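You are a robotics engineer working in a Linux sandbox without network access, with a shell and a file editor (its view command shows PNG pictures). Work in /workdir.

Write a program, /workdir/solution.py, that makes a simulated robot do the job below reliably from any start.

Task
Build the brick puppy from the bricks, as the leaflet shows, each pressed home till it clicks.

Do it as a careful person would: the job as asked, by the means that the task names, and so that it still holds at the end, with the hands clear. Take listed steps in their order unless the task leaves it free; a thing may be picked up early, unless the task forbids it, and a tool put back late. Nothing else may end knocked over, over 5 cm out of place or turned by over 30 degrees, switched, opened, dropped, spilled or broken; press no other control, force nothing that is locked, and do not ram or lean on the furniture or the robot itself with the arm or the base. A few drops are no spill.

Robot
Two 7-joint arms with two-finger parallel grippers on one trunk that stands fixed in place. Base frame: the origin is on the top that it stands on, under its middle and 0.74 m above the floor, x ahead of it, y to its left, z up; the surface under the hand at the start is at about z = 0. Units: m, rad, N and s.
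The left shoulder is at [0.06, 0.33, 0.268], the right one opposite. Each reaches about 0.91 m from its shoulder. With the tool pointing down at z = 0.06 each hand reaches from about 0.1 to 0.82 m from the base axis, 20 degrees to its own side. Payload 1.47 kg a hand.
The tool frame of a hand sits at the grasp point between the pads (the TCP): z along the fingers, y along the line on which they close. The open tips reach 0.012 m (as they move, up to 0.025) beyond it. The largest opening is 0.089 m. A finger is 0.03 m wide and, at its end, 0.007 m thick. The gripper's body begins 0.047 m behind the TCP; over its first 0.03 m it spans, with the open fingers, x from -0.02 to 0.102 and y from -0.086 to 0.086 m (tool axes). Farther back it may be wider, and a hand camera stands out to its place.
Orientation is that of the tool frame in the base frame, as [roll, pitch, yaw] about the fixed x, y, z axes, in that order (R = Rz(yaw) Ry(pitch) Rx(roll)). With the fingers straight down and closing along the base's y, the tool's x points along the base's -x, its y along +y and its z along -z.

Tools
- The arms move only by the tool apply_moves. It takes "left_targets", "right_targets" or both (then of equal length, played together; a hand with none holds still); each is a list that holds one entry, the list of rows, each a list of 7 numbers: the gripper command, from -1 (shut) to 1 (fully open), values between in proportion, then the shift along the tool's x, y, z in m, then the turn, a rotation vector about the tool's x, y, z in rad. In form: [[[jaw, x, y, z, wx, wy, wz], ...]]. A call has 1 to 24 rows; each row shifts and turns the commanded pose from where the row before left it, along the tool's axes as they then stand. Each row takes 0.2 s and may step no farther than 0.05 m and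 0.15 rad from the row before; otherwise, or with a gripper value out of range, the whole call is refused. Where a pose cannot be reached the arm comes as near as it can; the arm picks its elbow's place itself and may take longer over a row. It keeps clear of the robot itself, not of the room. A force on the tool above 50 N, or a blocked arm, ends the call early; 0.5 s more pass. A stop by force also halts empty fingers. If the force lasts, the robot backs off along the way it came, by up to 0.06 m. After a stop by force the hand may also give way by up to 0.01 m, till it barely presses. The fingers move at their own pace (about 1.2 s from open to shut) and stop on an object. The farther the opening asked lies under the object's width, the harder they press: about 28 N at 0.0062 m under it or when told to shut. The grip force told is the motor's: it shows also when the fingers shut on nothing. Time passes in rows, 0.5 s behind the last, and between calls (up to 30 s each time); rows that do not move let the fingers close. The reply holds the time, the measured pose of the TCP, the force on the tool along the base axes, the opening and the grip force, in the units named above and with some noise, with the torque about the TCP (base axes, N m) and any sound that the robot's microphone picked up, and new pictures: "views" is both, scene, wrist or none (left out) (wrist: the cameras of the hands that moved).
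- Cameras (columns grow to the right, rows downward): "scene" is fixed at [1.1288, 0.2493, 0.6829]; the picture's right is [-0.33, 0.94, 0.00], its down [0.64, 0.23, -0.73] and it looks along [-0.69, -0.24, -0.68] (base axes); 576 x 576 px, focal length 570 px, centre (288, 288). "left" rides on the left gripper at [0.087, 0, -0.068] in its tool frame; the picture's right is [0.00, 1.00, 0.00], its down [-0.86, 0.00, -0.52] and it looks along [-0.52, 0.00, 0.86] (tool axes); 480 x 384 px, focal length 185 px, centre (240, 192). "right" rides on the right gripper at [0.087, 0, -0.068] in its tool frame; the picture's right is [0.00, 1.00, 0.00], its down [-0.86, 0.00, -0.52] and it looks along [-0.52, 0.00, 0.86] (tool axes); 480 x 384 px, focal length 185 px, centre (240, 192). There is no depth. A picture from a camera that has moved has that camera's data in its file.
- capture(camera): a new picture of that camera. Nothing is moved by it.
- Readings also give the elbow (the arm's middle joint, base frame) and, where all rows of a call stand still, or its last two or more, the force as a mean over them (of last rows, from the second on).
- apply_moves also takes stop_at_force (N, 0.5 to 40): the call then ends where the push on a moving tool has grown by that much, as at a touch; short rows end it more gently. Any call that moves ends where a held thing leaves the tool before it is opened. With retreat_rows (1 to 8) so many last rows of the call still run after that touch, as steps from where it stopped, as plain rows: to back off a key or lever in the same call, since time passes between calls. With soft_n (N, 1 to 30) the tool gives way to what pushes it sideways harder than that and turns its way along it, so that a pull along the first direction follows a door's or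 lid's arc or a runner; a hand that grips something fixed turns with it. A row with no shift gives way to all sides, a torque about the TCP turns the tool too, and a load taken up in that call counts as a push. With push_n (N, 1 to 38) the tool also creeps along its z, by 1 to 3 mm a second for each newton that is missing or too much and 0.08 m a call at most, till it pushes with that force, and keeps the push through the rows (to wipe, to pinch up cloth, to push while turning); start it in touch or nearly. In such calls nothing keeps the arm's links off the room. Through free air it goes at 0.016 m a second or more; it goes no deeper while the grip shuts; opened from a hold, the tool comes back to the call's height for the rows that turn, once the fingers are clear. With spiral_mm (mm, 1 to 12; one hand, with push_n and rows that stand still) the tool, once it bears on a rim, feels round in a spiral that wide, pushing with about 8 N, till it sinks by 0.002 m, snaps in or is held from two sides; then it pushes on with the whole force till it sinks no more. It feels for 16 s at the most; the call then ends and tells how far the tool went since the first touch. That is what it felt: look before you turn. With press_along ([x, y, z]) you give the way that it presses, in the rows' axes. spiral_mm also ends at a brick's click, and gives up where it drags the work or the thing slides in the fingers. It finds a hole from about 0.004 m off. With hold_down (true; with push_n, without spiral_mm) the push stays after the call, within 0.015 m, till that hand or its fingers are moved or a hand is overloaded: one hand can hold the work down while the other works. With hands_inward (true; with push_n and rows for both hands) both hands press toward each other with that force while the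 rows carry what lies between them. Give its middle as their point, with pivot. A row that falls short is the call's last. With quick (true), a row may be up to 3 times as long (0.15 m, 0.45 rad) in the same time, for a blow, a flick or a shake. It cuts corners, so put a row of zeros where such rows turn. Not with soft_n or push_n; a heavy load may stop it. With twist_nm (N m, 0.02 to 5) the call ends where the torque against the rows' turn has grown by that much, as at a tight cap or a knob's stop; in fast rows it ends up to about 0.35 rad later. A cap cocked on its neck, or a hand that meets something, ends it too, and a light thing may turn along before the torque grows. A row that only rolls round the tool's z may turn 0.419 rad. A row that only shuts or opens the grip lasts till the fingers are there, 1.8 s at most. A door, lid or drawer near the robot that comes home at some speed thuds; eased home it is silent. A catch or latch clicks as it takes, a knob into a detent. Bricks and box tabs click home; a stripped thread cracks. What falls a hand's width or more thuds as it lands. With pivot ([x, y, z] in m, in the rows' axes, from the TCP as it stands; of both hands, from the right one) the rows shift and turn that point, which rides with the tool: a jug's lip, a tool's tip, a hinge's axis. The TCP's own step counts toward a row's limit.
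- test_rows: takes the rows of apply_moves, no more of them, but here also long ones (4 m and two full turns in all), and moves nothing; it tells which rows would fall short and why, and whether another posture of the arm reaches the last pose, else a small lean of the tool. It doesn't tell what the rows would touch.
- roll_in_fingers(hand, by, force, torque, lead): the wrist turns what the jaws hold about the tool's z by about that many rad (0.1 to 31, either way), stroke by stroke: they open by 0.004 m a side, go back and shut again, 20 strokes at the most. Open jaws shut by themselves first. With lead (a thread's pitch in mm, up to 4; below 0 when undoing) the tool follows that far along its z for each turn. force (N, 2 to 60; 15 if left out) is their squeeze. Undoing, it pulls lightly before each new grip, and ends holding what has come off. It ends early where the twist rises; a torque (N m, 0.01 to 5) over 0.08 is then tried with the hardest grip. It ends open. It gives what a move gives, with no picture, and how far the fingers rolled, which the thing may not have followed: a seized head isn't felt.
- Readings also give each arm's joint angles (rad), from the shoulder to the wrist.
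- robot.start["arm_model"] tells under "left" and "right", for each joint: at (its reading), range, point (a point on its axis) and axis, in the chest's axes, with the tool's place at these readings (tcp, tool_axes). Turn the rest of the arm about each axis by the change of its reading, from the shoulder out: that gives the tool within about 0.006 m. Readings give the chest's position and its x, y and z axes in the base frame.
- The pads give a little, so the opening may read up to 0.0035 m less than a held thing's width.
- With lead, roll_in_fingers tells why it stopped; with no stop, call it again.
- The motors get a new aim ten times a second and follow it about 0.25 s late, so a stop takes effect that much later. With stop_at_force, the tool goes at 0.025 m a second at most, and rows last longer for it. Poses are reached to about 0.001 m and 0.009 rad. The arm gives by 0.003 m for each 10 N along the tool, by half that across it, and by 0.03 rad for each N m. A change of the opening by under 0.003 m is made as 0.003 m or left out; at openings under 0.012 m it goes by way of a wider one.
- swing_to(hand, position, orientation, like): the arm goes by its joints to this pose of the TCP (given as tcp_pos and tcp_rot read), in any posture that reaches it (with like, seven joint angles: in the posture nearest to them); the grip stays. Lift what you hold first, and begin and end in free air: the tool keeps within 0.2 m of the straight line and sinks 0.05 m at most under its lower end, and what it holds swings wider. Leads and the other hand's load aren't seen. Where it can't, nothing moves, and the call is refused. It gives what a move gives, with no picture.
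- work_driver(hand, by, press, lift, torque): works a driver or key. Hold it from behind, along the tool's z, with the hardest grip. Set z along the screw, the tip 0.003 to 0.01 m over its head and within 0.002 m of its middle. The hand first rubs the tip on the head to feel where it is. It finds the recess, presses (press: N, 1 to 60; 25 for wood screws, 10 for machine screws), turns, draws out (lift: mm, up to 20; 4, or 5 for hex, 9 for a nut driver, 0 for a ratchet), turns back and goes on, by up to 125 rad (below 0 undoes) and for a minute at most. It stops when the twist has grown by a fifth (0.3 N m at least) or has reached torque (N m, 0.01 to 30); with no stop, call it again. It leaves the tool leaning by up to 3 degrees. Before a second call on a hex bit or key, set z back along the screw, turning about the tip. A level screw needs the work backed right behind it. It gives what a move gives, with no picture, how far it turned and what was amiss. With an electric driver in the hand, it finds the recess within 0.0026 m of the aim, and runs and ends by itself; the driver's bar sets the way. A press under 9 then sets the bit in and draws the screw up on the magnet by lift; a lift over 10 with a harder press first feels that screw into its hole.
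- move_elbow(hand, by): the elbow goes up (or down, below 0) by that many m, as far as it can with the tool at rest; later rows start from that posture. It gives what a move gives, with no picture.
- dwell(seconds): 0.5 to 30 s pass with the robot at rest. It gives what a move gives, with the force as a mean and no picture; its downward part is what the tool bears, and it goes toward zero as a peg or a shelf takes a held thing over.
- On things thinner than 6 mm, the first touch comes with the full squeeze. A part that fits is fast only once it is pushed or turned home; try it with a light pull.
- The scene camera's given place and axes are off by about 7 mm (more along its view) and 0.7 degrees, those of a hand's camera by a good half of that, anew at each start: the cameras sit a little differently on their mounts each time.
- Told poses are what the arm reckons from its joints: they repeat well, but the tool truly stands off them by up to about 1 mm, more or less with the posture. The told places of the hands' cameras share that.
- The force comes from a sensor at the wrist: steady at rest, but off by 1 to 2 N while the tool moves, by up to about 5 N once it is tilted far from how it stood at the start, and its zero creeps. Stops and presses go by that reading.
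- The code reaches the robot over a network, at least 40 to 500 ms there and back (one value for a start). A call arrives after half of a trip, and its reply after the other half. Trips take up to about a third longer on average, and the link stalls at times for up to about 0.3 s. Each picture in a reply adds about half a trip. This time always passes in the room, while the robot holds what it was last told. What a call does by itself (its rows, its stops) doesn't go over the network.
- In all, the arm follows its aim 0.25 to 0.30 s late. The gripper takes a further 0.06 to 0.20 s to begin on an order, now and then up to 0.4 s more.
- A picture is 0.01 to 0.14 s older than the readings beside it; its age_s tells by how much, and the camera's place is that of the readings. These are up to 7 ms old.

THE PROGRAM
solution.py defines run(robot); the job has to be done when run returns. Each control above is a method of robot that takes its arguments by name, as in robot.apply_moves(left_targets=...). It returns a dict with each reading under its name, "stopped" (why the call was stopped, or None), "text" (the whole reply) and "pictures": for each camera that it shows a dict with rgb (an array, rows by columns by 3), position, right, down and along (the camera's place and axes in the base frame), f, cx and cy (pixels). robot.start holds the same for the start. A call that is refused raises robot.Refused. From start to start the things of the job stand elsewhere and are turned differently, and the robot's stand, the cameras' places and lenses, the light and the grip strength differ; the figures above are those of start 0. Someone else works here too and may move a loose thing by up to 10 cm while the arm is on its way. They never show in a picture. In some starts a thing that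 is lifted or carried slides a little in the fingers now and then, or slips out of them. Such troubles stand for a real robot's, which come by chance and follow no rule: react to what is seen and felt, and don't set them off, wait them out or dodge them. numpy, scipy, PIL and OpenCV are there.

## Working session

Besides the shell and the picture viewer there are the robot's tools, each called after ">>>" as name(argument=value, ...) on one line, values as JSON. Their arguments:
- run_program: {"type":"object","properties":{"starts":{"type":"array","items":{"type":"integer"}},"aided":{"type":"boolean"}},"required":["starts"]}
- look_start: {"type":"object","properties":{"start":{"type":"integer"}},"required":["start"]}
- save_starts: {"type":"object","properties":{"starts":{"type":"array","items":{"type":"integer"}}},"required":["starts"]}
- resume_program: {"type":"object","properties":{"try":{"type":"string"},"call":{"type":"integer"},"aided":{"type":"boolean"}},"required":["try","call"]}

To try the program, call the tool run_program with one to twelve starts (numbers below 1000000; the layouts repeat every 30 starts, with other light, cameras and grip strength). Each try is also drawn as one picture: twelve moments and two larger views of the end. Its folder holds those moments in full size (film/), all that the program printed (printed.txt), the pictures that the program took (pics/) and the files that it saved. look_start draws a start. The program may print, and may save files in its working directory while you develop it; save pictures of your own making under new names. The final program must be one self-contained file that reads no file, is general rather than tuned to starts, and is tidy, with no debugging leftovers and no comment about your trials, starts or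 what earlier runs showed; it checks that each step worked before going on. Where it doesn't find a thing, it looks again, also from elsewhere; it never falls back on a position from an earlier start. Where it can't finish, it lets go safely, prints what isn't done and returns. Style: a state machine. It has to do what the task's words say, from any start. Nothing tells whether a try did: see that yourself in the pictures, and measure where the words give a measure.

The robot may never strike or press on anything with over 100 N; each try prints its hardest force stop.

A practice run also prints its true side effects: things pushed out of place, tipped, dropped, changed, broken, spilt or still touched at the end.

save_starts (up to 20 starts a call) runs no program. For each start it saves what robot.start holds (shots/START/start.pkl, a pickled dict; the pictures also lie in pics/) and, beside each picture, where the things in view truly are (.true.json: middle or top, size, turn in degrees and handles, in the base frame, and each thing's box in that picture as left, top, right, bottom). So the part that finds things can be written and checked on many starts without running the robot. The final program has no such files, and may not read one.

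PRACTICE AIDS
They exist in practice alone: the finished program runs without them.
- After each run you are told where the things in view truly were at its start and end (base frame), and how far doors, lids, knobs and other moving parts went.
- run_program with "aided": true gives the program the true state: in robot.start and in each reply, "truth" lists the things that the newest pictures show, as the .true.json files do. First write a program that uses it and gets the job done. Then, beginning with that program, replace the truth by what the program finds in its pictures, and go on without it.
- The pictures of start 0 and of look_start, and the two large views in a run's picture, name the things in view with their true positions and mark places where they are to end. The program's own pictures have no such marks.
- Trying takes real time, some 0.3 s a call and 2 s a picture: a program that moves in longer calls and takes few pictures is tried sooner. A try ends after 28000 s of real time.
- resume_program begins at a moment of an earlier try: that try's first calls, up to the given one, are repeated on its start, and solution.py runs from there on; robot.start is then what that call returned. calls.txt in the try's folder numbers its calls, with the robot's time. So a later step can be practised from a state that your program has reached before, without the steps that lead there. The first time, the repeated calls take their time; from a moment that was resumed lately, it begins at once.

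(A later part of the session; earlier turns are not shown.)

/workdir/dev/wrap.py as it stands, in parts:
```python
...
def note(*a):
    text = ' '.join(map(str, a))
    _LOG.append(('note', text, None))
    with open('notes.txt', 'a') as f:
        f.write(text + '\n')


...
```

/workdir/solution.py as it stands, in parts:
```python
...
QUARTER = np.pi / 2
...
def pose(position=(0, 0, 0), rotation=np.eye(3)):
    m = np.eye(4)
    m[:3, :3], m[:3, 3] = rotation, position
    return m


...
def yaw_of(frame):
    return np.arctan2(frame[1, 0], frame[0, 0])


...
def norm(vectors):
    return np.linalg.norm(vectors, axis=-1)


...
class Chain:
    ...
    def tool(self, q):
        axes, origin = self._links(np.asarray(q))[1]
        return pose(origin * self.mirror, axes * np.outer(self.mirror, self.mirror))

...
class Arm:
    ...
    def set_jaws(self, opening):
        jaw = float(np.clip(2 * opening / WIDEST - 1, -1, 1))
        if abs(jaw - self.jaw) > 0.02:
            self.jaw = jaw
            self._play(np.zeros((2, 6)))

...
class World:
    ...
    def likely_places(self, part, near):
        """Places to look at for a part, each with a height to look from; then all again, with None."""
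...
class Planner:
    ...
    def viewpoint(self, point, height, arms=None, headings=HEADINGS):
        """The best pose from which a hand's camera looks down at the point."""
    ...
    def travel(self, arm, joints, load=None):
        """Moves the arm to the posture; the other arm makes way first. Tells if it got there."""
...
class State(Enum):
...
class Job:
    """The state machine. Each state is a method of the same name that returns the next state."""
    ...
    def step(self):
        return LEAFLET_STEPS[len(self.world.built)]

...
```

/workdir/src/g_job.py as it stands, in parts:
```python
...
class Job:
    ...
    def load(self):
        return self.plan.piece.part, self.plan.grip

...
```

```bash
cd /workdir; cat src/e_world.py
```

```text
# ----------------------------------------------------------------------------------------------
# What is known of the parts on the table
# ----------------------------------------------------------------------------------------------

NEAR = 0.3                  # from a camera, up to which its pictures tell a part's pose well
COLOUR_WEIGHT = 4
# Spreads of shifts and turns: of the plate from look to look, of a camera on its mount, and of a
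# part (in the tool's axes) as it is gripped, as it is held, and once it has slid in the fingers.
PLATE_SPREADS = np.array([0.003, 0.003, 0.0004, 0.0025, 0.0025, 0.03])
MOUNT_SPREADS = np.array([0.005, 0.005, 0.005, 0.008, 0.008, 0.008])
GRIPPED_SPREADS = np.array([0.002, 0.002, 0.0003, 0.005, 0.005, 0.03])
HELD_SPREADS = np.array([0.001, 0.001, 0.0001, 0.002, 0.003, 0.02])
SLID_SPREADS = np.array([0.003, 0.001, 0.003, 0.002, 0.1, 0.02])


@dataclass(eq=False)
class Piece:
    """A loose part."""
    part: Part
    pose: np.ndarray
    doubt: float = np.inf                           # grows with the distance that it was seen from
    fresh: bool = False                             # whether the last scan gave its pose
    visited: bool = False                           # whether a hand has been over it
    scores: dict = field(default_factory=dict)      # for each kind of part that it may be


class World:
    """The room, the base plate with what is built on it, and the loose pieces.

    The pieces stand upright on the table; a stray is one that has come to lie otherwise.
    """

    def __init__(self, arms):
        self.arms, self.room = arms, Room()
        self.plate, self.plate_doubt, self.built, self.pieces = None, np.inf, [], []
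        self.stray, self.trims = None, {}

    def look(self, arm):
        picture = arm.picture()
        balls = robot_balls(self.arms, 0.002 if arm.hand in self.trims else 0.009)
        return View(picture, arm.hand, self.trims.get(arm.hand, np.eye(4)), balls)

    def survey(self, views):
        if not self.room.read(views):
            return False
        for view in views:
            self.scan(view)
        return True

    # The plate and what is built on it

    @property
    def plate_lost(self):
        return self.plate_doubt == np.inf

    def structure(self):
        """The bodies (part, pose) of the plate and the built parts, in the plate's frame."""
        return [(BASE, np.eye(4))] + [(step.part, step.place) for step in self.built]

    def placed_structure(self):
        return [] if self.plate_lost else [(part, self.plate @ place) for part, place in self.structure()]

    def structure_height(self):
        return max(place[2, 3] + part.full_height for part, place in self.structure())

    def obstacles(self, but=None):
        """The bodies (part, pose) other than the upright pieces."""
        return self.placed_structure() + ([] if self.stray in (None, but) else [(self.stray.part, self.stray.pose)])

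    def obstacle_boxes(self, but=None):
        return [part.box(frame) for part, frame in self.obstacles(but)]

    def away_from_neighbour(self, step):
        """The direction away from a built part that the step's part comes to lie against, or zero."""
        sides = [side for side in (1, -1) for other in self.built
                 if other.level == step.level and other.covers(step.column - side * step.length, 0.5)]
        return sum(sides) * self.plate[:3, 0]

    def _doubt(self, view, frame):
        return norm(frame[:3, 3] - view.eye) + NEAR * (view.camera not in self.trims)

    def _table_top(self, view):
        """The pixels that show the table, or what lies on it, steeply enough to be judged."""
        return (self.room.unhidden(view) & self.room.on_table(view.on_level(), 0.008)
                & (view.rays()[..., 2] < -0.35))

    def _fit_plate(self, view, clear, guess, hiders, rough):
        """Gives the plate's fitted pose and the merit of its edges, or None if it is not there."""
        edges = Edges(view, guess, self.structure(), clear, hiders)
        spreads = PLATE_SPREADS + MOUNT_SPREADS * (view.camera not in self.trims)
        numbers = 0.0
        if rough:
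            numbers = fit_edges([edges.outline(view.green)], lambda x: [guess @ twist(x)], spreads, (8, 6, 4))
        frame = guess @ twist(fit_edges([edges], lambda x: [guess @ twist(x)], spreads, start=numbers))
        covered = silhouette(view, BASE, frame)
        wrong = np.sum(clear & ~grown(~covered, 3) & (view.blueness > 0.2) & (view.smooth[..., 1] > 0.5))
        wrong += np.sum(clear & ~grown(covered, 3) & view.green)
        sharp = edges.agreement(frame, OUTER) > 0.25 and (
            edges.agreement(frame, RIM) > 0.15 or norm(frame[:3, 3] - view.eye) > NEAR)
        return (frame, edges.merit(frame)) if sharp and wrong < 0.02 * np.sum(clear & covered) else None

    def _search_plate(self, view, clear, hiders):
        """Fits the plate to whatever green the view shows."""
        ground = view.on_level(np.argwhere(clear & view.green)[:, ::-1], PLATE_HEIGHT)
        if np.sum(norm(ground - view.eye) ** 2) / view.f ** 2 < 0.002:
            return None
        patch = Patch(view, clear * (1.0 * view.green - view.table), np.median(ground, axis=0) * [1, 1, 0], 0.2, 0.003)
        guesses = [frame for _, place in patch.best_places(BASE, 1.0, np.radians(3))[:1]
                   for frame in BASE.alike(place)]
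        if guesses and not self.built:
            guesses = [min(guesses, key=lambda guess: norm(turn_between(guess, self.plate))
                           if self.plate is not None else 0)]
        fits = [self._fit_plate(view, clear, guess, hiders, True) for guess in guesses]
        return max(filter(None, fits), key=lambda fit: fit[1], default=None)

    def find_plate(self, view, hiders=()):
        """Follows the plate, or finds it anew. Gives its pose as this view has it, or None."""
        clear = self._table_top(view)
        share = 0 if self.plate is None else share_seen(view, clear, BASE, self.plate)
        fit = share > 0.2 and self._fit_plate(view, clear, self.plate, hiders, False)
        fit = fit or self._search_plate(view, clear, hiders)
        if not fit:
            if share > 0.5 and view.table[clear & silhouette(view, BASE, self.plate)].mean() > 0.3:
                self.plate_doubt = np.inf
            return None
        doubt = self._doubt(view, fit[0]) / min(1.0, 2 * share_seen(view, clear, BASE, fit[0]) + 0.01)
        if doubt < max(NEAR, self.plate_doubt) or (apart(fit[0], self.plate) > 0.05 * doubt and doubt < 1):
            self.plate, self.plate_doubt = flat(*fit[0][:2, 3], yaw_of(fit[0])), doubt
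        return fit[0]

    def calibrate(self, hand, views, piece=None):
        """Finds how the camera sits on its mount, from views of the plate, or a piece, from several sides."""
        if len(views) < 2:
            return False
        frame = pose(piece.pose[:3, 3]) if piece else self.plate
        bodies = [(piece.part, inverse(frame) @ piece.pose)] if piece else self.structure()
        sightings = [Edges(view, frame, bodies, self._table_top(view)) for view in views]

        def place(x):
            return [view.told @ inverse(view.told @ twist(x[:6])) @ frame @ flat(*x[6:9] + own)
                    for view, own in zip(views, x[9:].reshape(-1, 3))]

        spreads = np.r_[MOUNT_SPREADS, 0.01, 0.01, 0.05, np.tile((0.0004, 0.0004, 0.002), len(views))]
        outlines = [edges.outline(edges.view.foreign > 0 if piece else edges.view.green) for edges in sightings]
        numbers = fit_edges(outlines, place, spreads, OUTLINE_REACHES[2:] if piece else OUTLINE_REACHES)
        numbers = fit_edges(sightings, place, spreads, start=numbers)
        kind, least = (OUTER, 0.35) if piece else (RIM, 0.15)
        if min(edges.agreement(seen, kind) for edges, seen in zip(sightings, place(numbers))) < least:
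            self.find_plate(views[-1])
            return False
        self.trims[hand] = twist(numbers[:6])
        if not piece:
            self.plate, self.plate_doubt = frame @ flat(*numbers[6:9]), NEAR
        return True

    # Loose pieces

    def scan(self, view):
        """Notes what the view shows of the plate and the loose pieces."""
        self.find_plate(view)
        clear = self._table_top(view)
        for part, frame in self.obstacles():
            clear &= ~grown(silhouette(view, part, frame), 2)
        evidence = view.foreign * (clear & ~grown(view.green, 1))
        pixel_areas = (norm(view.on_level() - view.eye) / view.f) ** 2
        wanted = list(dict.fromkeys(step.part for step in LEAFLET_STEPS[len(self.built):]))
        blobs = patches(cv2.morphologyEx(np.uint8(evidence > 0), cv2.MORPH_OPEN, np.ones((2, 2))), 15)
        seen = []
        for piece in self.pieces:
            piece.fresh = False
        while blobs and wanted:
            blob = blobs.pop(0)
            if pixel_areas[blob].sum() < 0.0003:
                continue
            fits = sorted(fit_blob(view, evidence, clear, blob, wanted), key=lambda fit: -fit.merit)
            while fits and not (fits[0].outer > 0.25 and np.sum(fits[0].mask & blob) > 10):
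                fits.pop(0)
            if fits and fits[0].merit > 0:
                seen.append(self._note(view, clear, fits, seen))
                evidence = evidence * ~grown(fits[0].mask, 1)
                blobs = patches(blob & ~grown(fits[0].mask, 2), 15) + blobs
        self.pieces = [piece for piece in self.pieces if piece in seen
                       or self._doubt(view, piece.pose) > max(1.2 * piece.doubt, 1.3 * NEAR)
                       or share_seen(view, clear, piece.part, piece.pose) < 0.8]

    def _note(self, view, clear, fits, seen):
        """Adds these fits of one blob, the best first, to what is known of its piece."""
        best = fits[0]
        middle = pose(apply(best.pose, best.part.middle))
        share = share_seen(view, clear, best.part, best.pose)
        doubt = self._doubt(view, middle) / max(share, 0.01) ** 2
        piece = min((piece for piece in self.pieces if piece not in seen),
                    key=lambda piece: apart(piece.pose, middle), default=None)
        if piece is None or apart(piece.pose, middle) > 0.028:
            if share < 0.6:
                return None
            piece = Piece(best.part, best.pose)
            self.pieces.append(piece)
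        colours = colour_costs(view, best.mask & clear)
        by_part = {fit.part: fit for fit in reversed(fits)}
        scores = {part: fit.merit - COLOUR_WEIGHT * colours[part.colour] for part, fit in by_part.items()}
        most = max(scores.values())
        for part in PARTS:
            score = max(scores.get(part, -np.inf) - most, -40) * min(1.0, NEAR / doubt) ** 2
            piece.scores[part] = 0.8 * piece.scores.get(part, 0.0) + score
        if doubt < max(NEAR, piece.doubt) or (share > 0.8 and apart(piece.pose, best.pose) > 0.04 * doubt):
            piece.part = max(by_part, key=piece.scores.get)
            piece.pose, piece.doubt, piece.fresh = by_part[piece.part].pose, doubt, True
        return piece

    def inspect(self, views, part, near):
        """Scans views of a place from several sides, and looks in them for this part lying anyhow."""
        if self.stray and apart(self.stray.pose, pose(near)) < INSPECTED:
            self.stray = None
        for view in views:
            self.scan(view)
        inspection = Inspection(views, [self._table_top(view) for view in views], part.colour)
        for body in self.placed_structure():
            inspection.explain(*body)
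        uprights = {piece: inspection.fit(piece.part, piece.pose, UPRIGHT_SPREADS)
                    for piece in self.pieces if apart(piece.pose, pose(near)) < 2 * INSPECTED}
        for piece, fit in uprights.items():
            if piece.part is not part and fit.outer > 0.5:
                inspection.explain(piece.part, fit.pose)
            elif fit.outer < 0.3 and apart(piece.pose, pose(near)) < INSPECTED / 2:
                self.forget(piece)
        for _ in range(3):
            fit = inspection.search(part, near, self.structure_height() + 0.05)
            if fit is None:
                break
            inspection.pass_over(part, fit.pose)
            rivals = [piece for piece in uprights if apart(piece.pose, fit.pose @ pose(part.middle)) < 0.022]
            standing = tilt_of(fit.pose) < 0.1 and fit.pose[2, 3] < 0.004
            known = any(piece.doubt < NEAR and (uprights[piece].merit > fit.merit or (standing and piece.part is part))
                        for piece in rivals)
            if not known and fit.outer > 0.45 and inspection.has_colour(fit):
                self.stray = Piece(part, fit.pose)
                self.pieces = [piece for piece in self.pieces if piece not in rivals]
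                for view in views:
                    self.scan(view)
                break

    def forget(self, piece):
        self.pieces = [other for other in self.pieces if other is not piece]
        if self.stray is piece:
            self.stray = None

    def likely_places(self, part, near):
        """Places to look at for a part, each with a height to look from; then all again, with None."""
        alike = sorted((piece for piece in self.pieces if piece.scores.get(part, -99) > -40),
                       key=lambda piece: -piece.scores[part])
        grid = GROUND[::44, ::44].reshape(-1, 3)
        grid = grid[self.room.on_table(grid, 0.02) & (leaflet_gap(grid, self.room.leaflet) > 0)]
        grid = grid[np.argsort(norm(grid - near))]
        sights = [(near, 0.16)] + [(piece.pose[:3, 3], 0.11) for piece in alike] + [(place, 0.18) for place in grid]
        return sights + [(place, None) for place, _ in sights if part is not BASE]

    # The part in the fingers

    def _fit_in_hand(self, view, part, frame, spreads, starts=((0,) * 6,)):
        """Fits the part from each start. Gives the best fit, and its shift and turn in the tool's axes."""
        middle = pose(apply(frame, part.middle), view.tool[:3, :3])
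        clear = np.arange(view.shape[0])[:, None] < np.full(view.shape, GRIPPER_ROW)
        hiders = [body for body in self.placed_structure() if body[1][2, 3] + body[0].height > frame[2, 3] + 0.005]
        edges = Edges(view, middle, [(part, inverse(middle) @ frame)], clear, hiders)
        numbers = max((fit_edges([edges], lambda x: [middle @ twist(x)], spreads, start=start) for start in starts),
                      key=lambda x: edges.merit(middle @ twist(x)) - np.sum((x / spreads) ** 2) / 2)
        moved = middle @ twist(numbers)
        frame = moved @ inverse(middle) @ frame
        mask = silhouette(view, part, frame)
        for body in hiders:
            mask &= ~silhouette(view, *body)
        return Fit(part, frame, edges.merit(moved), edges.agreement(moved, OUTER), mask), numbers

    def gripped(self, view, piece, frame):
        """The pose in the tool frame of a piece that is gripped but still lies there, or None."""
        starts = np.outer(np.arange(-0.006, 0.007, 0.003), np.eye(6)[0])
        fit = self._fit_in_hand(view, piece.part, frame, GRIPPED_SPREADS, starts)[0]
        if fit.outer < 0.3 or not has_colour(view, fit):
            piece.scores[piece.part] -= 15
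            return None
        return inverse(view.tool) @ fit.pose

    def held(self, view, part, grip):
        """The pose of a part that was gripped so, or None if it has slid in the fingers since."""
        fit, numbers = self._fit_in_hand(view, part, view.tool @ grip, HELD_SPREADS)
        starts = [(x, 0, z, 0, pitch, 0) for x, z in ((0, 0), (0, 0.004), (0, 0.008), (-0.003, 0), (-0.006, 0))
                  for pitch in (0, 0.2, -0.2)]
        slid = self._fit_in_hand(view, part, view.tool @ grip, SLID_SPREADS, starts)[0]
        jump = norm(view.project(apply(slid.pose, part.corners)) - view.project(apply(fit.pose, part.corners)))
        if fit.outer < 0.2 or abs(numbers[0]) > 0.0015 or (jump.max() > 3 and slid.merit > 1.15 * fit.merit + 10):
            return None
        return fit.pose

    def confirm(self, view, step):
        """Whether the view shows the step's part in its place."""
        plate = self.find_plate(view, [(step.part, self.plate @ step.place)])
        if plate is None:
            return False
        fit, numbers = self._fit_in_hand(view, step.part, plate @ step.place, HELD_SPREADS)
        return fit.outer > 0.25 and fit.merit > 10 and norm(numbers[:2]) < 0.0025 and has_colour(view, fit)
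```

```bash
cd /workdir; cat src/c_room.py; python - <<'E'
import json,glob,os,numpy as np
d='runs/027_start2127'
out=[]
for f in sorted(glob.glob(d+'/pics/*.json')):
    j=json.load(open(f)); n=int(os.path.basename(f).split('_')[0])
    if n>=497:
        out.append('%s%s %s'%(n,os.path.basename(f).split('_')[1][0], ' '.join('%.2f'%v for v in j['position'])))
print(' | '.join(out))
E
```

```text
# ----------------------------------------------------------------------------------------------
# Pictures, and the room that they show
# ----------------------------------------------------------------------------------------------

TABLE_COLOUR = np.array([0.78, 1.0, 1.17], np.float32)
SHADOWS_DAMPED = np.eye(3) - 0.65 * np.outer(TABLE_COLOUR, TABLE_COLOUR) / (TABLE_COLOUR @ TABLE_COLOUR)
CAMERA_MOUNT = pose((0.0866, 0, -0.0677), rot(1, -0.5437) @ rot(2, QUARTER))
GRIPPER_ROW = 335
CELL = 0.005
GROUND = np.stack(np.meshgrid(np.arange(-0.9, 1.5, CELL), np.arange(-1.3, 1.3, CELL), [0.0],
                              indexing='ij'), axis=-1)[:, :, 0]


def entry(origins, directions, normals, offsets):
    """How far along each ray it enters a convex body (inf where it misses)."""
    rate = directions @ normals.T
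    reach = (offsets - origins @ normals.T) / np.where(abs(rate) < 1e-9, 1e-9, rate)
    enters = np.where(rate <= -1e-9, reach, 0).max(-1)
    return np.where(enters < np.where(rate > -1e-9, reach, np.inf).min(-1), enters, np.inf)


def lookup(image, pixels, outside=0.0):
    """The image at pixel places that may lie between pixels."""
    if not pixels.size:
        return np.zeros(pixels.shape[:-1] + image.shape[2:])
    places = pixels.reshape(-1, pixels.shape[-2], 2).astype(np.float32)
    values = cv2.remap(image.astype(np.float32, copy=False), places, None, cv2.INTER_LINEAR,
                       borderValue=(outside,) * 3)
    return values.reshape(pixels.shape[:-1] + image.shape[2:])


def faintest(light):
    """The least step in colour that counts as an edge, at this brightness."""
    return 0.015 + 0.06 * light


def sureness(response):
    return response ** 2 / (response ** 2 + 1)


def disc(radius):
    return cv2.getStructuringElement(cv2.MORPH_ELLIPSE, (2 * radius + 1,) * 2)


def grown(mask, radius):
    return cv2.dilate(mask.astype(np.uint8), disc(radius)) > 0


def patches(mask, least):
    """The connected parts of a mask that have so many pixels, the largest first."""
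    count, labels, stats, _ = cv2.connectedComponentsWithStats(mask.astype(np.uint8))
    areas = stats[:, cv2.CC_STAT_AREA]
    return [labels == i for i in np.argsort(-areas) if i and areas[i] >= least]


def rectangle(points):
    """The smallest rectangle round nearly all of the points: its pose (x along it) and half sizes."""
    yaws = np.radians(np.arange(0, 180, 0.25))
    low, high = np.quantile(points[::3] @ rot(2, yaws)[:, :, 0].T, (0.002, 0.998), axis=0)
    sizes = np.column_stack([high - low, np.roll(high - low, len(yaws) // 2)])
    best = np.where(sizes[:, 0] >= sizes[:, 1], sizes.prod(1), np.inf).argmin()
    axes = rot(2, yaws[best])
    middle = np.quantile(points @ axes, (0.002, 0.998), axis=0).mean(0)
    return pose(axes @ middle, axes), sizes[best] / 2


def robot_balls(arms, margin):
    """Balls that cover all of the robot, with a margin."""
    balls = [arm.balls() for arm in arms]
    for start, end, radius in FIXED_RODS:
        count = int(norm(np.subtract(end, start)) / 0.03) + 2
        balls.append(np.linspace((*start, radius + 0.004), (*end, radius + 0.004), count))
    balls.append(np.linspace((-0.08, 0, 0.075, 0.032), (0.04, 0, 0.075, 0.032), 5))
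    return np.vstack(balls) + (0, 0, 0, margin)


class View:
    """A picture, the camera that took it, and where in it the robot is in the way."""

    def __init__(self, picture, camera, trim, balls):
        self.camera, self.f = camera, picture['f']
        self.centre = np.array([picture['cx'], picture['cy']]) - 0.5
        axes = np.column_stack([picture['right'], picture['down'], picture['along']])
        self.told = pose(picture['position'], Rotation.from_matrix(axes).as_matrix())
        self.pose = self.told @ trim
        self.tool = self.told @ inverse(CAMERA_MOUNT)
        self.shape = picture['rgb'].shape[:2]
        self.clear = ~self._covered(balls)
        self.colour = self._balanced(picture['rgb'].astype(np.float32))
        self.smooth = cv2.GaussianBlur(self.colour, (0, 0), 0.6)
        red, green, blue = np.moveaxis(self.smooth, -1, 0)
        self.blueness = (2 * blue - red - green) / (red + green + 0.2)
        self.table = (self.blueness > 0.1) & (self.blueness < 0.55) & (green > red) & (green > 0.2)
        self.green = green > 1.15 * np.maximum(red, blue) + 0.01
        self.foreign = np.maximum(np.interp(self.blueness, (0.02, 0.1, 0.2), (1, 0, -1)),
                                  np.interp(green, (0.12, 0.42), (1, -1))).astype(np.float32)

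    @property
    def eye(self):
        return self.pose[:3, 3]

    def project(self, points):
        """The pixels at which points are seen; those behind the camera fall far outside."""
        local = (points - self.eye) @ self.pose[:3, :3]
        ahead = local[..., 2:] > 0.005
        return np.where(ahead, local[..., :2] / local[..., 2:].clip(0.005) * self.f + self.centre, -1e4)

    def rays(self, pixels=None):
        """The unit directions in which the pixels look; of the whole picture, if none are given."""
        if pixels is None:
            pixels = np.stack(np.meshgrid(*map(np.arange, self.shape[::-1])), axis=-1)
        local = np.concatenate([(pixels - self.centre) / self.f, np.ones(pixels.shape[:-1] + (1,))], -1)
        return (local / norm(local)[..., None]) @ self.pose[:3, :3].T

    def on_level(self, pixels=None, height=0.0):
        """The points at this height that the pixels show."""
        rays = self.rays(pixels)
        return self.eye + rays * ((height - self.eye[2]) / rays[..., 2:].clip(max=-0.02))

    def _covered(self, balls):
        """The pixels whose rays meet one of the balls before they meet the table."""
        balls = np.float32(balls[norm(balls[:, :3] - self.eye) > balls[:, 3] + 0.01] - np.r_[self.eye, 0])
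        rays = np.float32(self.rays()[::2, ::2])
        nearest = rays @ balls[:, :3].T
        inside = nearest ** 2 + (balls[:, 3] ** 2 - norm(balls[:, :3]) ** 2)
        reach = np.where((nearest > 0) & (inside > 0), nearest - np.sqrt(abs(inside)), np.inf).min(-1)
        covered = reach * (-rays[..., 2]).clip(1e-6) < self.eye[2]
        covered = grown(covered.repeat(2, 0).repeat(2, 1), 2)
        covered[GRIPPER_ROW:] = True
        return covered

    def _balanced(self, rgb):
        """The picture with its colour cast and brightness evened out by the table's colour."""
        red, green, blue = np.moveaxis(cv2.blur(rgb, (3, 3)), -1, 0) + 1
        bluish = self.clear & (blue > 1.15 * red) & (blue < 2 * red) & (blue > 0.95 * green) & (red > 30)
        if bluish.sum() < 500:
            return rgb / rgb.mean()
        tint = (blue / red)[bluish]
        return rgb / np.median(rgb[bluish][tint >= np.median(tint)], axis=0) * TABLE_COLOUR


class Room:
    """The table, the walls beside it, the leaflet and whatever else stands on the table."""

    def __init__(self):
        self.table, self.leaflet, self.walls, self.clutter = None, None, [], []

    def on_table(self, points, inset=0.0):
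        frame, half = self.table
        return np.all(abs(apply(inverse(frame), points)[..., :2]) < half - inset, axis=-1)

    def unhidden(self, view):
        """The pixels in which neither the robot nor the leaflet nor clutter hides the table."""
        bodies = [(frame, np.vstack([np.eye(3), -np.eye(3)]), np.tile(half, 2))
                  for frame, half in self.clutter]
        if self.leaflet is not None:
            back, up = LEAFLET_TOP / norm(LEAFLET_TOP)
            bodies.append((self.leaflet, np.array([X, -X, Y, Z, -Z, (0, -up, back)]),
                           np.array([LEAFLET_HALF_WIDTH] * 2 + [LEAFLET_DEPTH, LEAFLET_TOP[1], 0, 0])))
        rays, clear = view.rays(), view.clear
        for frame, normals, offsets in bodies:
            hit = entry(apply(inverse(frame), view.eye), rays @ frame[:3, :3], normals, offsets + 0.006)
            clear = clear & np.isinf(hit)
        return clear

    def _votes(self, views):
        """For each cell of the ground, how many views show it, and how many show table there."""
        shown = tables = 0
        for view in views:
            pixels, clear = view.project(GROUND), self.unhidden(view)
            shown = shown + lookup(clear, pixels)
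            tables = tables + lookup(clear & view.table, pixels)
        return shown, tables

    def _find_table(self, shown, tables, share):
        cells = (tables > 0.9) & (tables > share * shown)
        found = patches(cv2.morphologyEx(cells.astype(np.uint8), cv2.MORPH_OPEN, disc(3)), 4000)
        self.table = rectangle(GROUND[found[0]]) if found else None
        return bool(found)

    def _find_leaflet(self, shown, tables):
        """Looks for a long straight edge with table before it and none behind."""
        share = tables / (shown + 0.3)
        inside = self.on_table(GROUND, 0.01)
        before = np.where(inside & (shown > 0.5), share, 0.4)
        behind = np.where(inside, 1 - share, -1)
        best = 0.0
        for yaw in yaw_of(self.table[0]) + np.radians(np.r_[-25:26, 155:206]):
            corner = flat(0, 0, yaw)
            reach = np.arange(-LEAFLET_HALF_WIDTH - 0.02, LEAFLET_HALF_WIDTH + 0.021, CELL)
            x, y = np.meshgrid(reach, reach, indexing='ij')
            along, back = np.moveaxis(apply(inverse(corner), np.stack([x, y, 0 * x], -1)), -1, 0)[:2]
            under = (abs(along) < LEAFLET_HALF_WIDTH) & (back > 0) & (back < 0.05)
            round_it = (abs(along) < LEAFLET_HALF_WIDTH + 0.02) & (back > -0.02) & (back < 0.02) & ~under
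            score = sum(cv2.filter2D(image.astype(np.float32), -1, np.float32(kernel / kernel.sum()))
                        for image, kernel in ((behind, under), (before, round_it)))
            if score.max() > best:
                best, self.leaflet = score.max(), flat(*GROUND.reshape(-1, 3)[score.argmax(), :2], yaw)
        return best > 1.2

    def _centre_leaflet(self, views):
        """Shifts the leaflet along itself to where no view sees the table through its face."""
        count = round(LEAFLET_HALF_WIDTH / CELL)
        steps = np.arange(-count - 16, count + 17) * CELL
        face = apply(self.leaflet, np.outer(steps, X)[:, None] + np.linspace(0.1, 0.9, 20)[:, None] * (0, *LEAFLET_TOP))
        normal = self.leaflet[:3, :3] @ np.cross(X, (0, *LEAFLET_TOP)) / norm(LEAFLET_TOP)
        through = sum(np.mean(lookup(view.clear & view.table, view.project(face))
                              * ((view.eye - face) @ normal > 0.2 * norm(view.eye - face)), axis=1) for view in views)
        shifts = steps[count:-count]
        costs = np.convolve(through.clip(max=1), np.ones(2 * count + 1), 'valid') + 15 * abs(shifts)
        self.leaflet = self.leaflet @ pose(shifts[costs.argmin()] * X)

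    def _find_clutter(self, views):
        """Puts a box round each deep blue thing on the table: none of the job's has that colour."""
        votes = sum(lookup(self.unhidden(view) & (view.blueness > 0.8), view.project(GROUND)) for view in views)
        blue = cv2.morphologyEx(np.uint8((votes > 0.5) & self.on_table(GROUND)), cv2.MORPH_OPEN, disc(1))
        for cells in patches(grown(blue, 5), 400):
            frame, half = rectangle(GROUND[cells])
            self.clutter.append((shifted(frame, 0.03 * Z), np.r_[half, 0.03]))

    def read(self, views):
        """Reads the room from views all round. Tells if the table and the leaflet were found."""
        self.__init__()
        votes = self._votes(views)
        if not (self._find_table(*votes, 0.25) and self._find_leaflet(*votes)):
            return False
        self._centre_leaflet(views)
        if not self._find_table(*self._votes(views), 0.5):
            return False
        frame, half = self.table
        along, across = frame[:2, 0], frame[:2, 1] * np.sign(frame[:2, 1] @ self.leaflet[:2, 1])
        self.walls = [(normal, normal @ frame[:2, 3] + reach) for normal, reach in
                      ((across, half[1] + 0.035), (along, half[0] + 0.12), (-along, half[0] + 0.12))]
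        self._find_clutter(views)
        return True
497r 0.24 0.05 0.17 | 503r 0.31 0.06 0.17 | 505r 0.30 0.12 0.17 | 507r 0.24 0.12 0.17 | 509r 0.24 0.12 0.23 | 513l 0.72 0.31 0.18 | 515l 0.70 0.10 0.18 | 517r 0.15 0.02 0.25 | 521r 0.45 0.05 0.25 | 526l 0.15 0.24 0.25 | 529l 0.47 0.24 0.25 | 532r 0.15 -0.20 0.25 | 536l 0.13 0.02 0.31 | 540l -0.02 0.13 0.25 | 544l 0.15 0.46 0.25 | 548l 0.69 0.24 0.25 | 552l 0.39 0.49 0.25 | 555r -0.02 -0.25 0.25 | 559r 0.48 -0.04 0.37 | 564r 0.15 -0.42 0.25 | 570l -0.24 -0.03 0.25 | 577l 0.67 0.49 0.25 | 584r -0.02 -0.53 0.25 | 592r -0.27 -0.23 0.25 | 594l 0.51 0.24 0.45 | 597l 0.42 0.63 0.25 | 601l 0.51 0.46 0.45 | 603l 0.67 0.71 0.25 | 615r 0.25 0.13 0.17 | 617r 0.23 0.07 0.17 | 623r 0.29 0.04 0.17 | 625r 0.31 0.11 0.17 | 629l 0.65 0.28 0.17 | 631l 0.71 0.28 0.17 | 633l 0.71 0.35 0.17 | 635l 0.64 0.35 0.17 | 637l 0.65 0.09 0.17 | 639l 0.71 0.12 0.17 | 641l 0.68 0.18 0.17 | 644l 0.62 0.15 0.17 | 649r 0.17 -0.01 0.17 | 655r 0.23 -0.01 0.17 | 657r 0.23 0.05 0.17 | 659r 0.17 0.05 0.17 | 661r 0.46 0.00 0.17 | 663r 0.44 0.06 0.17 | 665r 0.38 0.04 0.17 | 667r 0.40 -0.02 0.17 | 672l 0.20 0.29 0.20 | 674l 0.15 0.24 0.20 | 679l 0.20 0.19 0.20 | 683l 0.25 0.24 0.20 | 689r 0.38 0.27 0.20 | 694l 0.40 0.20 0.20 | 696l 0.46 0.21 0.20 | 698l 0.45 0.28 0.20 | 703r 0.24 -0.22 0.17 | 709l 0.24 -0.10 0.17 | 715l 0.16 -0.18 0.17 | 721r 0.18 -0.24 0.17 | 726l -0.03 0.25 0.29 | 731r -0.37 0.01 0.37 | 733l -0.04 0.29 0.23 | 737l -0.15 0.18 0.23 | 739l 0.04 0.11 0.23 | 743l 0.30 0.50 0.17 | 746l 0.18 0.50 0.17 | 749l 0.16 0.44 0.17 | 751l 0.22 0.42 0.17 | 755l 0.68 0.26 0.17 | 757l 0.62 0.28 0.17 | 759l 0.60 0.22 0.17 | 761l 0.66 0.20 0.17 | 764l 0.46 0.48 0.17 | 767l 0.40 0.50 0.17 | 771l 0.38 0.44 0.17 | 775l 0.44 0.42 0.17 | 780r 0.03 -0.18 0.23 | 782r -0.08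 -0.07 0.23 | 784r -0.07 -0.22 0.23 | 786r -0.00 -0.24 0.17 | 790l 0.47 -0.05 0.29 | 795r 0.16 -0.39 0.17 | 797r 0.16 -0.46 0.23 | 799r 0.28 -0.49 0.17 | 801r 0.24 -0.38 0.23 | 812l -0.25 -0.02 0.17 | 814l -0.20 0.00 0.17 | 825r -0.22 0.06 0.17 | 835l -0.28 0.04 0.17 | 839l 0.60 0.49 0.17 | 842l 0.62 0.42 0.17 | 844l 0.68 0.43 0.17 | 846l 0.67 0.50 0.17 | 851r 0.30 -0.34 0.23 | 855r 0.04 -0.43 0.23 | 858r -0.17 -0.40 0.23 | 860r -0.05 -0.56 0.23 | 868r -0.25 -0.15 0.17 | 870r -0.29 -0.21 0.17 | 872r -0.23 -0.25 0.17 | 874r -0.20 -0.19 0.17 | 877l 0.66 0.30 0.37 | 879l 0.58 0.04 0.37 | 882l 0.66 0.52 0.37 | 885l 0.38 0.65 0.17 | 887l 0.45 0.64 0.17 | 889l 0.46 0.71 0.17 | 891l 0.39 0.72 0.17 | 895l 0.68 0.33 0.29 | 897l 0.60 0.65 0.17 | 899l 0.67 0.64 0.17 | 901l 0.68 0.71 0.17 | 903l 0.61 0.72 0.17 | 919r 0.14 -0.55 0.17
```

View /workdir/runs/027_start2127/film.png

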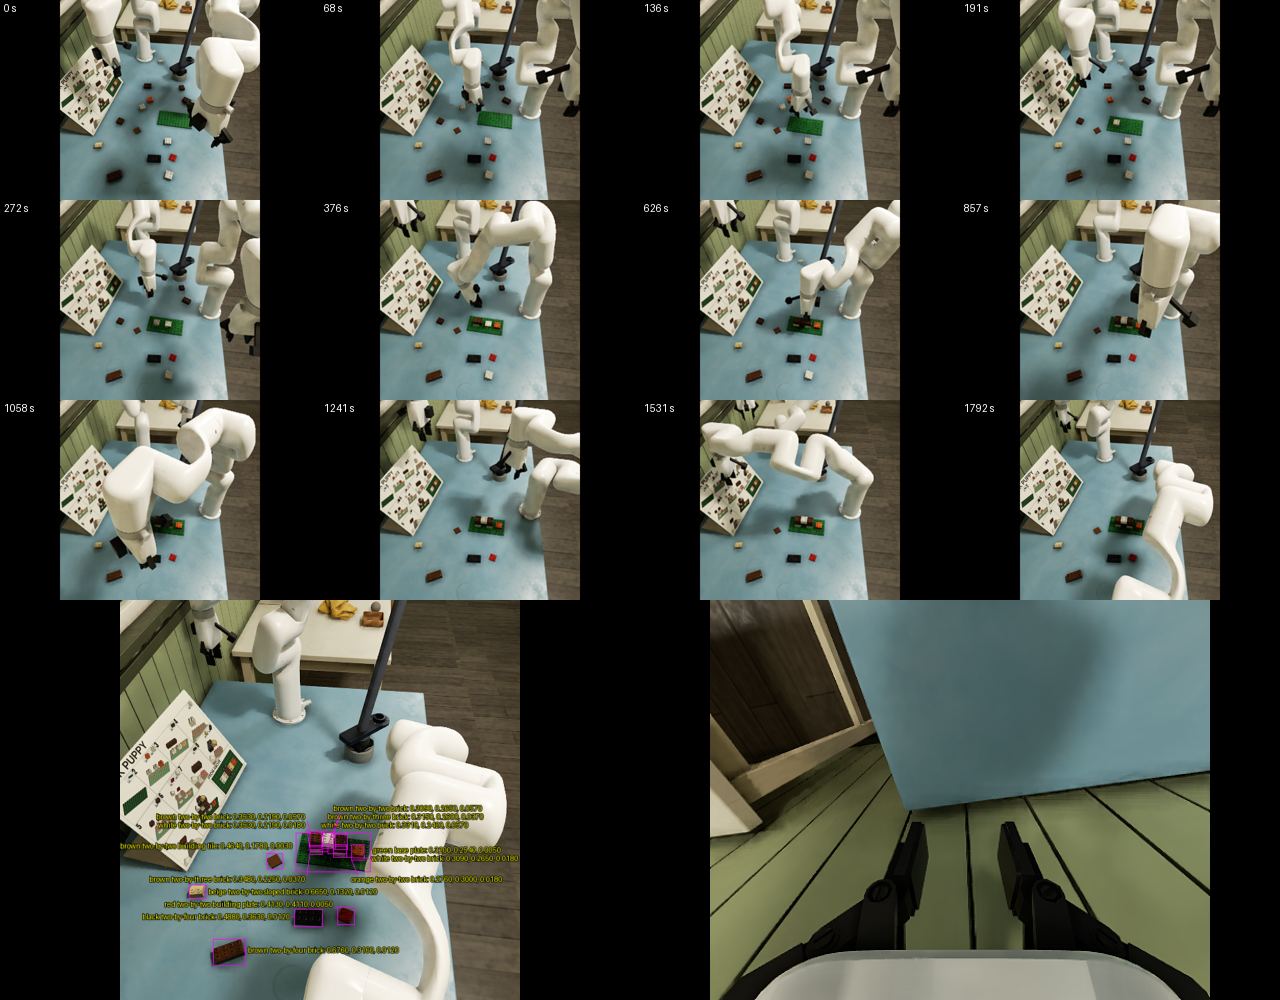

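```bash
cd /workdir; cat > dev/exp_search.py <<'E'

# ---- development: only the moves of a full search ----
def _choose(self):
    world, planner = self.world, self.planner
    note('ROOM', world.room.table[0][:2, 3], yaw_of(world.room.table[0]), world.room.table[1], world.room.walls, world.room.leaflet[:2, 3], yaw_of(world.room.leaflet), world.room.clutter)
    print('table', world.room.table[0][:2, 3], round(yaw_of(world.room.table[0]), 3), world.room.table[1])
    for arm in self.arms:
        arm.set_jaws(0.046)

    def go(reach, what):
        if reach:
            ok = planner.travel(reach.arm, reach.joints)
            for arm in self.arms:
                if arm.stopped:
                    print('#%d' % self.robot.count, what, arm.hand, arm.tool[:3, 3].round(3), arm.joints.round(2), arm.force, arm.stopped[:70])
                    arm.stopped = None
            return ok
    for place, height in world.likely_places(self.step.part, np.array([0.27, 0.09, 0]))[5:]:
        note('SIGHT', place, height)
        if height:
            if height > 0.15:
                go(planner.viewpoint(place, height), ('look', place[:2]))
        elif not any(norm(place - p.pose[:3, 3]) < 0.001 for p in world.pieces):
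            for heading in yaw_of(self.arm.tool) + QUARTER * np.arange(4):
                go(planner.viewpoint(place, 0.1, self.arms, [heading]), ('round', place[:2]))
    return State.DONE


Job.choose = _choose
E
cat src/*.py dev/trace.py dev/exp_search.py dev/wrap.py > solution.py; python -m py_compile solution.py
```

```text
(no output)
```

>>> run_program(starts=[2127,1,4], aided=true)

```text
start 2127: the program ran to its end; ended at 666 s after 270 calls; force stops 1, the hardest at 50 N; side effects: none; picture: runs/029_start2127/film.png
truly, at the start (base frame, m): green base plate middle [0.258, 0.25, 0.005], turned -47.0 degrees; white two-by-two brick middle [0.483, 0.466, 0.012], turned -147.0 degrees; white two-by-two brick middle [0.355, 0.069, 0.012], turned 165.0 degrees; orange two-by-two brick middle [0.286, 0.05, 0.012], turned -18.0 degrees; brown two-by-three brick middle [0.227, -0.055, 0.012], turned 142.0 degrees; brown two-by-three brick middle [0.116, 0.193, 0.012], turned -73.0 degrees; white two-by-two brick middle [0.379, 0.333, 0.012], turned -133.0 degrees; brown two-by-two brick middle [0.065, 0.095, 0.012], turned -116.0 degrees; brown two-by-two brick middle [0.507, 0.073, 0.012], turned 120.0 degrees; white two-by-two sloped brick middle [-0.001, -0.208, 0.012], turned -122.0 degrees; red two-by-two building plate middle [0.413, 0.411, 0.005], turned -151.0 degrees; brown two-by-four brick middle [0.676, 0.316, 0.012], turned 162.0 degrees; black two-by-four brick middle [0.488, 0.363, 0.012], turned -41.0 degrees; beige two-by-two sloped brick middle [0.665, 0.132, 0.012], turned -123.0 degrees; brown two-by-two building tile middle [0.464, 0.178, 0.003], turned -6.0 degrees; leaflet middle [0.555, -0.141, 0.133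], turned -143.0 degrees
truly, at the end (base frame, m): green base plate middle [0.258, 0.25, 0.005], turned -47.0 degrees; white two-by-two brick middle [0.483, 0.466, 0.012], turned -147.0 degrees; white two-by-two brick middle [0.355, 0.069, 0.012], turned 165.0 degrees; orange two-by-two brick middle [0.286, 0.05, 0.012], turned -18.0 degrees; brown two-by-three brick middle [0.227, -0.055, 0.012], turned 142.0 degrees; brown two-by-three brick middle [0.116, 0.193, 0.012], turned -73.0 degrees; white two-by-two brick middle [0.379, 0.333, 0.012], turned -133.0 degrees; brown two-by-two brick middle [0.065, 0.095, 0.012], turned -116.0 degrees; brown two-by-two brick middle [0.507, 0.073, 0.012], turned 120.0 degrees; white two-by-two sloped brick middle [-0.001, -0.208, 0.012], turned -122.0 degrees; red two-by-two building plate middle [0.413, 0.411, 0.005], turned -151.0 degrees; brown two-by-four brick middle [0.676, 0.316, 0.012], turned 162.0 degrees; black two-by-four brick middle [0.488, 0.363, 0.012], turned -41.0 degrees; beige two-by-two sloped brick middle [0.665, 0.132, 0.012], turned -123.0 degrees; brown two-by-two building tile middle [0.464, 0.178, 0.003], turned -6.0 degrees
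table [0.3492 0.0747] 0.79 [0.698  0.4362]
#64 ('look', array([ 0.42, -0.42])) right [ 0.358 -0.429  0.248] [-0.31 -0.54 -0.    2.48 -0.    1.22 -0.27] [ 0.3  0.3 -0.6] stopped (right hand): the force on the tool passed its limit at 50 N (
real 758 s, cpu 48 s

start 1: the program ran to its end; ended at 496 s after 201 calls; force stops 0; side effects: none; picture: runs/029_start1/film.png
truly, at the start (base frame, m): green base plate middle [0.427, 0.008, 0.005], turned -7.0 degrees; white two-by-two brick middle [0.785, -0.106, 0.012], turned -82.0 degrees; white two-by-two brick middle [0.538, 0.105, 0.012], turned -91.0 degrees; orange two-by-two brick middle [0.379, -0.143, 0.012], turned 21.0 degrees; brown two-by-three brick middle [0.095, -0.013, 0.012], turned 142.0 degrees; brown two-by-three brick middle [0.276, 0.067, 0.012], turned -114.0 degrees; white two-by-two brick middle [0.615, 0.216, 0.012], turned 152.0 degrees; brown two-by-two brick middle [0.205, 0.18, 0.012], turned 122.0 degrees; brown two-by-two brick middle [0.554, -0.18, 0.012], turned 69.0 degrees; white two-by-two sloped brick middle [0.281, -0.174, 0.012], turned -81.0 degrees; red two-by-two building plate middle [0.489, 0.178, 0.005], turned 140.0 degrees; brown two-by-four brick middle [0.651, 0.048, 0.012], turned 131.0 degrees; black two-by-four brick middle [0.77, 0.115, 0.012], turned 71.0 degrees; beige two-by-two sloped brick middle [0.686, -0.128, 0.012], turned 71.0 degrees; brown two-by-two building tile middle [0.487, -0.089, 0.003], turned -123.0 degrees; leaflet middle [0.396, -0.347, 0.133], turned 176.0 degrees
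truly, at the end (base frame, m): green base plate middle [0.427, 0.008, 0.005], turned -7.0 degrees; white two-by-two brick middle [0.785, -0.106, 0.012], turned -82.0 degrees; white two-by-two brick middle [0.538, 0.105, 0.012], turned -91.0 degrees; orange two-by-two brick middle [0.379, -0.143, 0.012], turned 21.0 degrees; brown two-by-three brick middle [0.095, -0.013, 0.012], turned 142.0 degrees; brown two-by-three brick middle [0.276, 0.067, 0.012], turned -114.0 degrees; white two-by-two brick middle [0.615, 0.216, 0.012], turned 152.0 degrees; brown two-by-two brick middle [0.205, 0.18, 0.012], turned 122.0 degrees; brown two-by-two brick middle [0.554, -0.18, 0.012], turned 69.0 degrees; white two-by-two sloped brick middle [0.281, -0.174, 0.012], turned -81.0 degrees; red two-by-two building plate middle [0.489, 0.178, 0.005], turned 140.0 degrees; brown two-by-four brick middle [0.651, 0.048, 0.012], turned 131.0 degrees; black two-by-four brick middle [0.77, 0.115, 0.012], turned 71.0 degrees; beige two-by-two sloped brick middle [0.686, -0.128, 0.012], turned 71.0 degrees; brown two-by-two building tile middle [0.487, -0.089, 0.003], turned -123.0 degrees; leaflet middle [0.396, -0.347, 0.133], turned 176.0 degrees
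table [ 0.4412 -0.0321] 3.124 [0.6908 0.4276]
real 554 s, cpu 61 s

start 4: the program ran to its end; ended at 575 s after 240 calls; force stops 0; side effects: none; picture: runs/029_start4/film.png
truly, at the start (base frame, m): green base plate middle [0.49, 0.164, 0.005], turned 113.0 degrees; white two-by-two brick middle [0.68, -0.131, 0.012], turned 64.0 degrees; white two-by-two brick middle [0.461, -0.13, 0.012], turned 23.0 degrees; orange two-by-two brick middle [0.175, 0.051, 0.012], turned -48.0 degrees; brown two-by-three brick middle [0.33, 0.113, 0.012], turned -162.0 degrees; brown two-by-three brick middle [0.314, -0.072, 0.012], turned 96.0 degrees; white two-by-two brick middle [0.831, 0.221, 0.012], turned 14.0 degrees; brown two-by-two brick middle [0.256, 0.039, 0.012], turned 1.0 degrees; brown two-by-two brick middle [0.612, -0.077, 0.012], turned 81.0 degrees; white two-by-two sloped brick middle [0.24, 0.139, 0.012], turned -37.0 degrees; red two-by-two building plate middle [0.31, 0.057, 0.005], turned 8.0 degrees; brown two-by-four brick middle [0.556, -0.184, 0.012], turned -13.0 degrees; black two-by-four brick middle [0.692, -0.023, 0.012], turned 59.0 degrees; beige two-by-two sloped brick middle [0.683, 0.233, 0.012], turned -162.0 degrees; brown two-by-two building tile middle [0.498, 0.009, 0.003], turned 72.0 degrees; leaflet middle [0.56, -0.325, 0.133], turned 178.0 degrees
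truly, at the end (base frame, m): green base plate middle [0.49, 0.164, 0.005], turned 113.0 degrees; white two-by-two brick middle [0.68, -0.131, 0.012], turned 64.0 degrees; white two-by-two brick middle [0.461, -0.13, 0.012], turned 23.0 degrees; orange two-by-two brick middle [0.175, 0.051, 0.012], turned -48.0 degrees; brown two-by-three brick middle [0.33, 0.113, 0.012], turned -162.0 degrees; brown two-by-three brick middle [0.314, -0.072, 0.012], turned 96.0 degrees; white two-by-two brick middle [0.831, 0.221, 0.012], turned 14.0 degrees; brown two-by-two brick middle [0.256, 0.039, 0.012], turned 1.0 degrees; brown two-by-two brick middle [0.612, -0.077, 0.012], turned 81.0 degrees; white two-by-two sloped brick middle [0.24, 0.139, 0.012], turned -37.0 degrees; red two-by-two building plate middle [0.31, 0.057, 0.005], turned 8.0 degrees; brown two-by-four brick middle [0.556, -0.184, 0.012], turned -13.0 degrees; black two-by-four brick middle [0.692, -0.023, 0.012], turned 59.0 degrees; beige two-by-two sloped brick middle [0.683, 0.233, 0.012], turned -162.0 degrees; brown two-by-two building tile middle [0.498, 0.009, 0.003], turned 72.0 degrees; leaflet middle [0.56, -0.325, 0.133], turned 178.0 degrees
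table [ 0.45   -0.0425] 0.0 [0.685 0.43 ]
#219 ('round', array([-0.02, -0.42])) right [-0.135 -0.31   0.308] [ 2.75 -1.01  0.16  2.54  0.14  1.62  0.48] [-0.1  1.1 -0.2] stopped (right hand): the arm was blocked (upper arm on something outs
real 660 s, cpu 69 s
```

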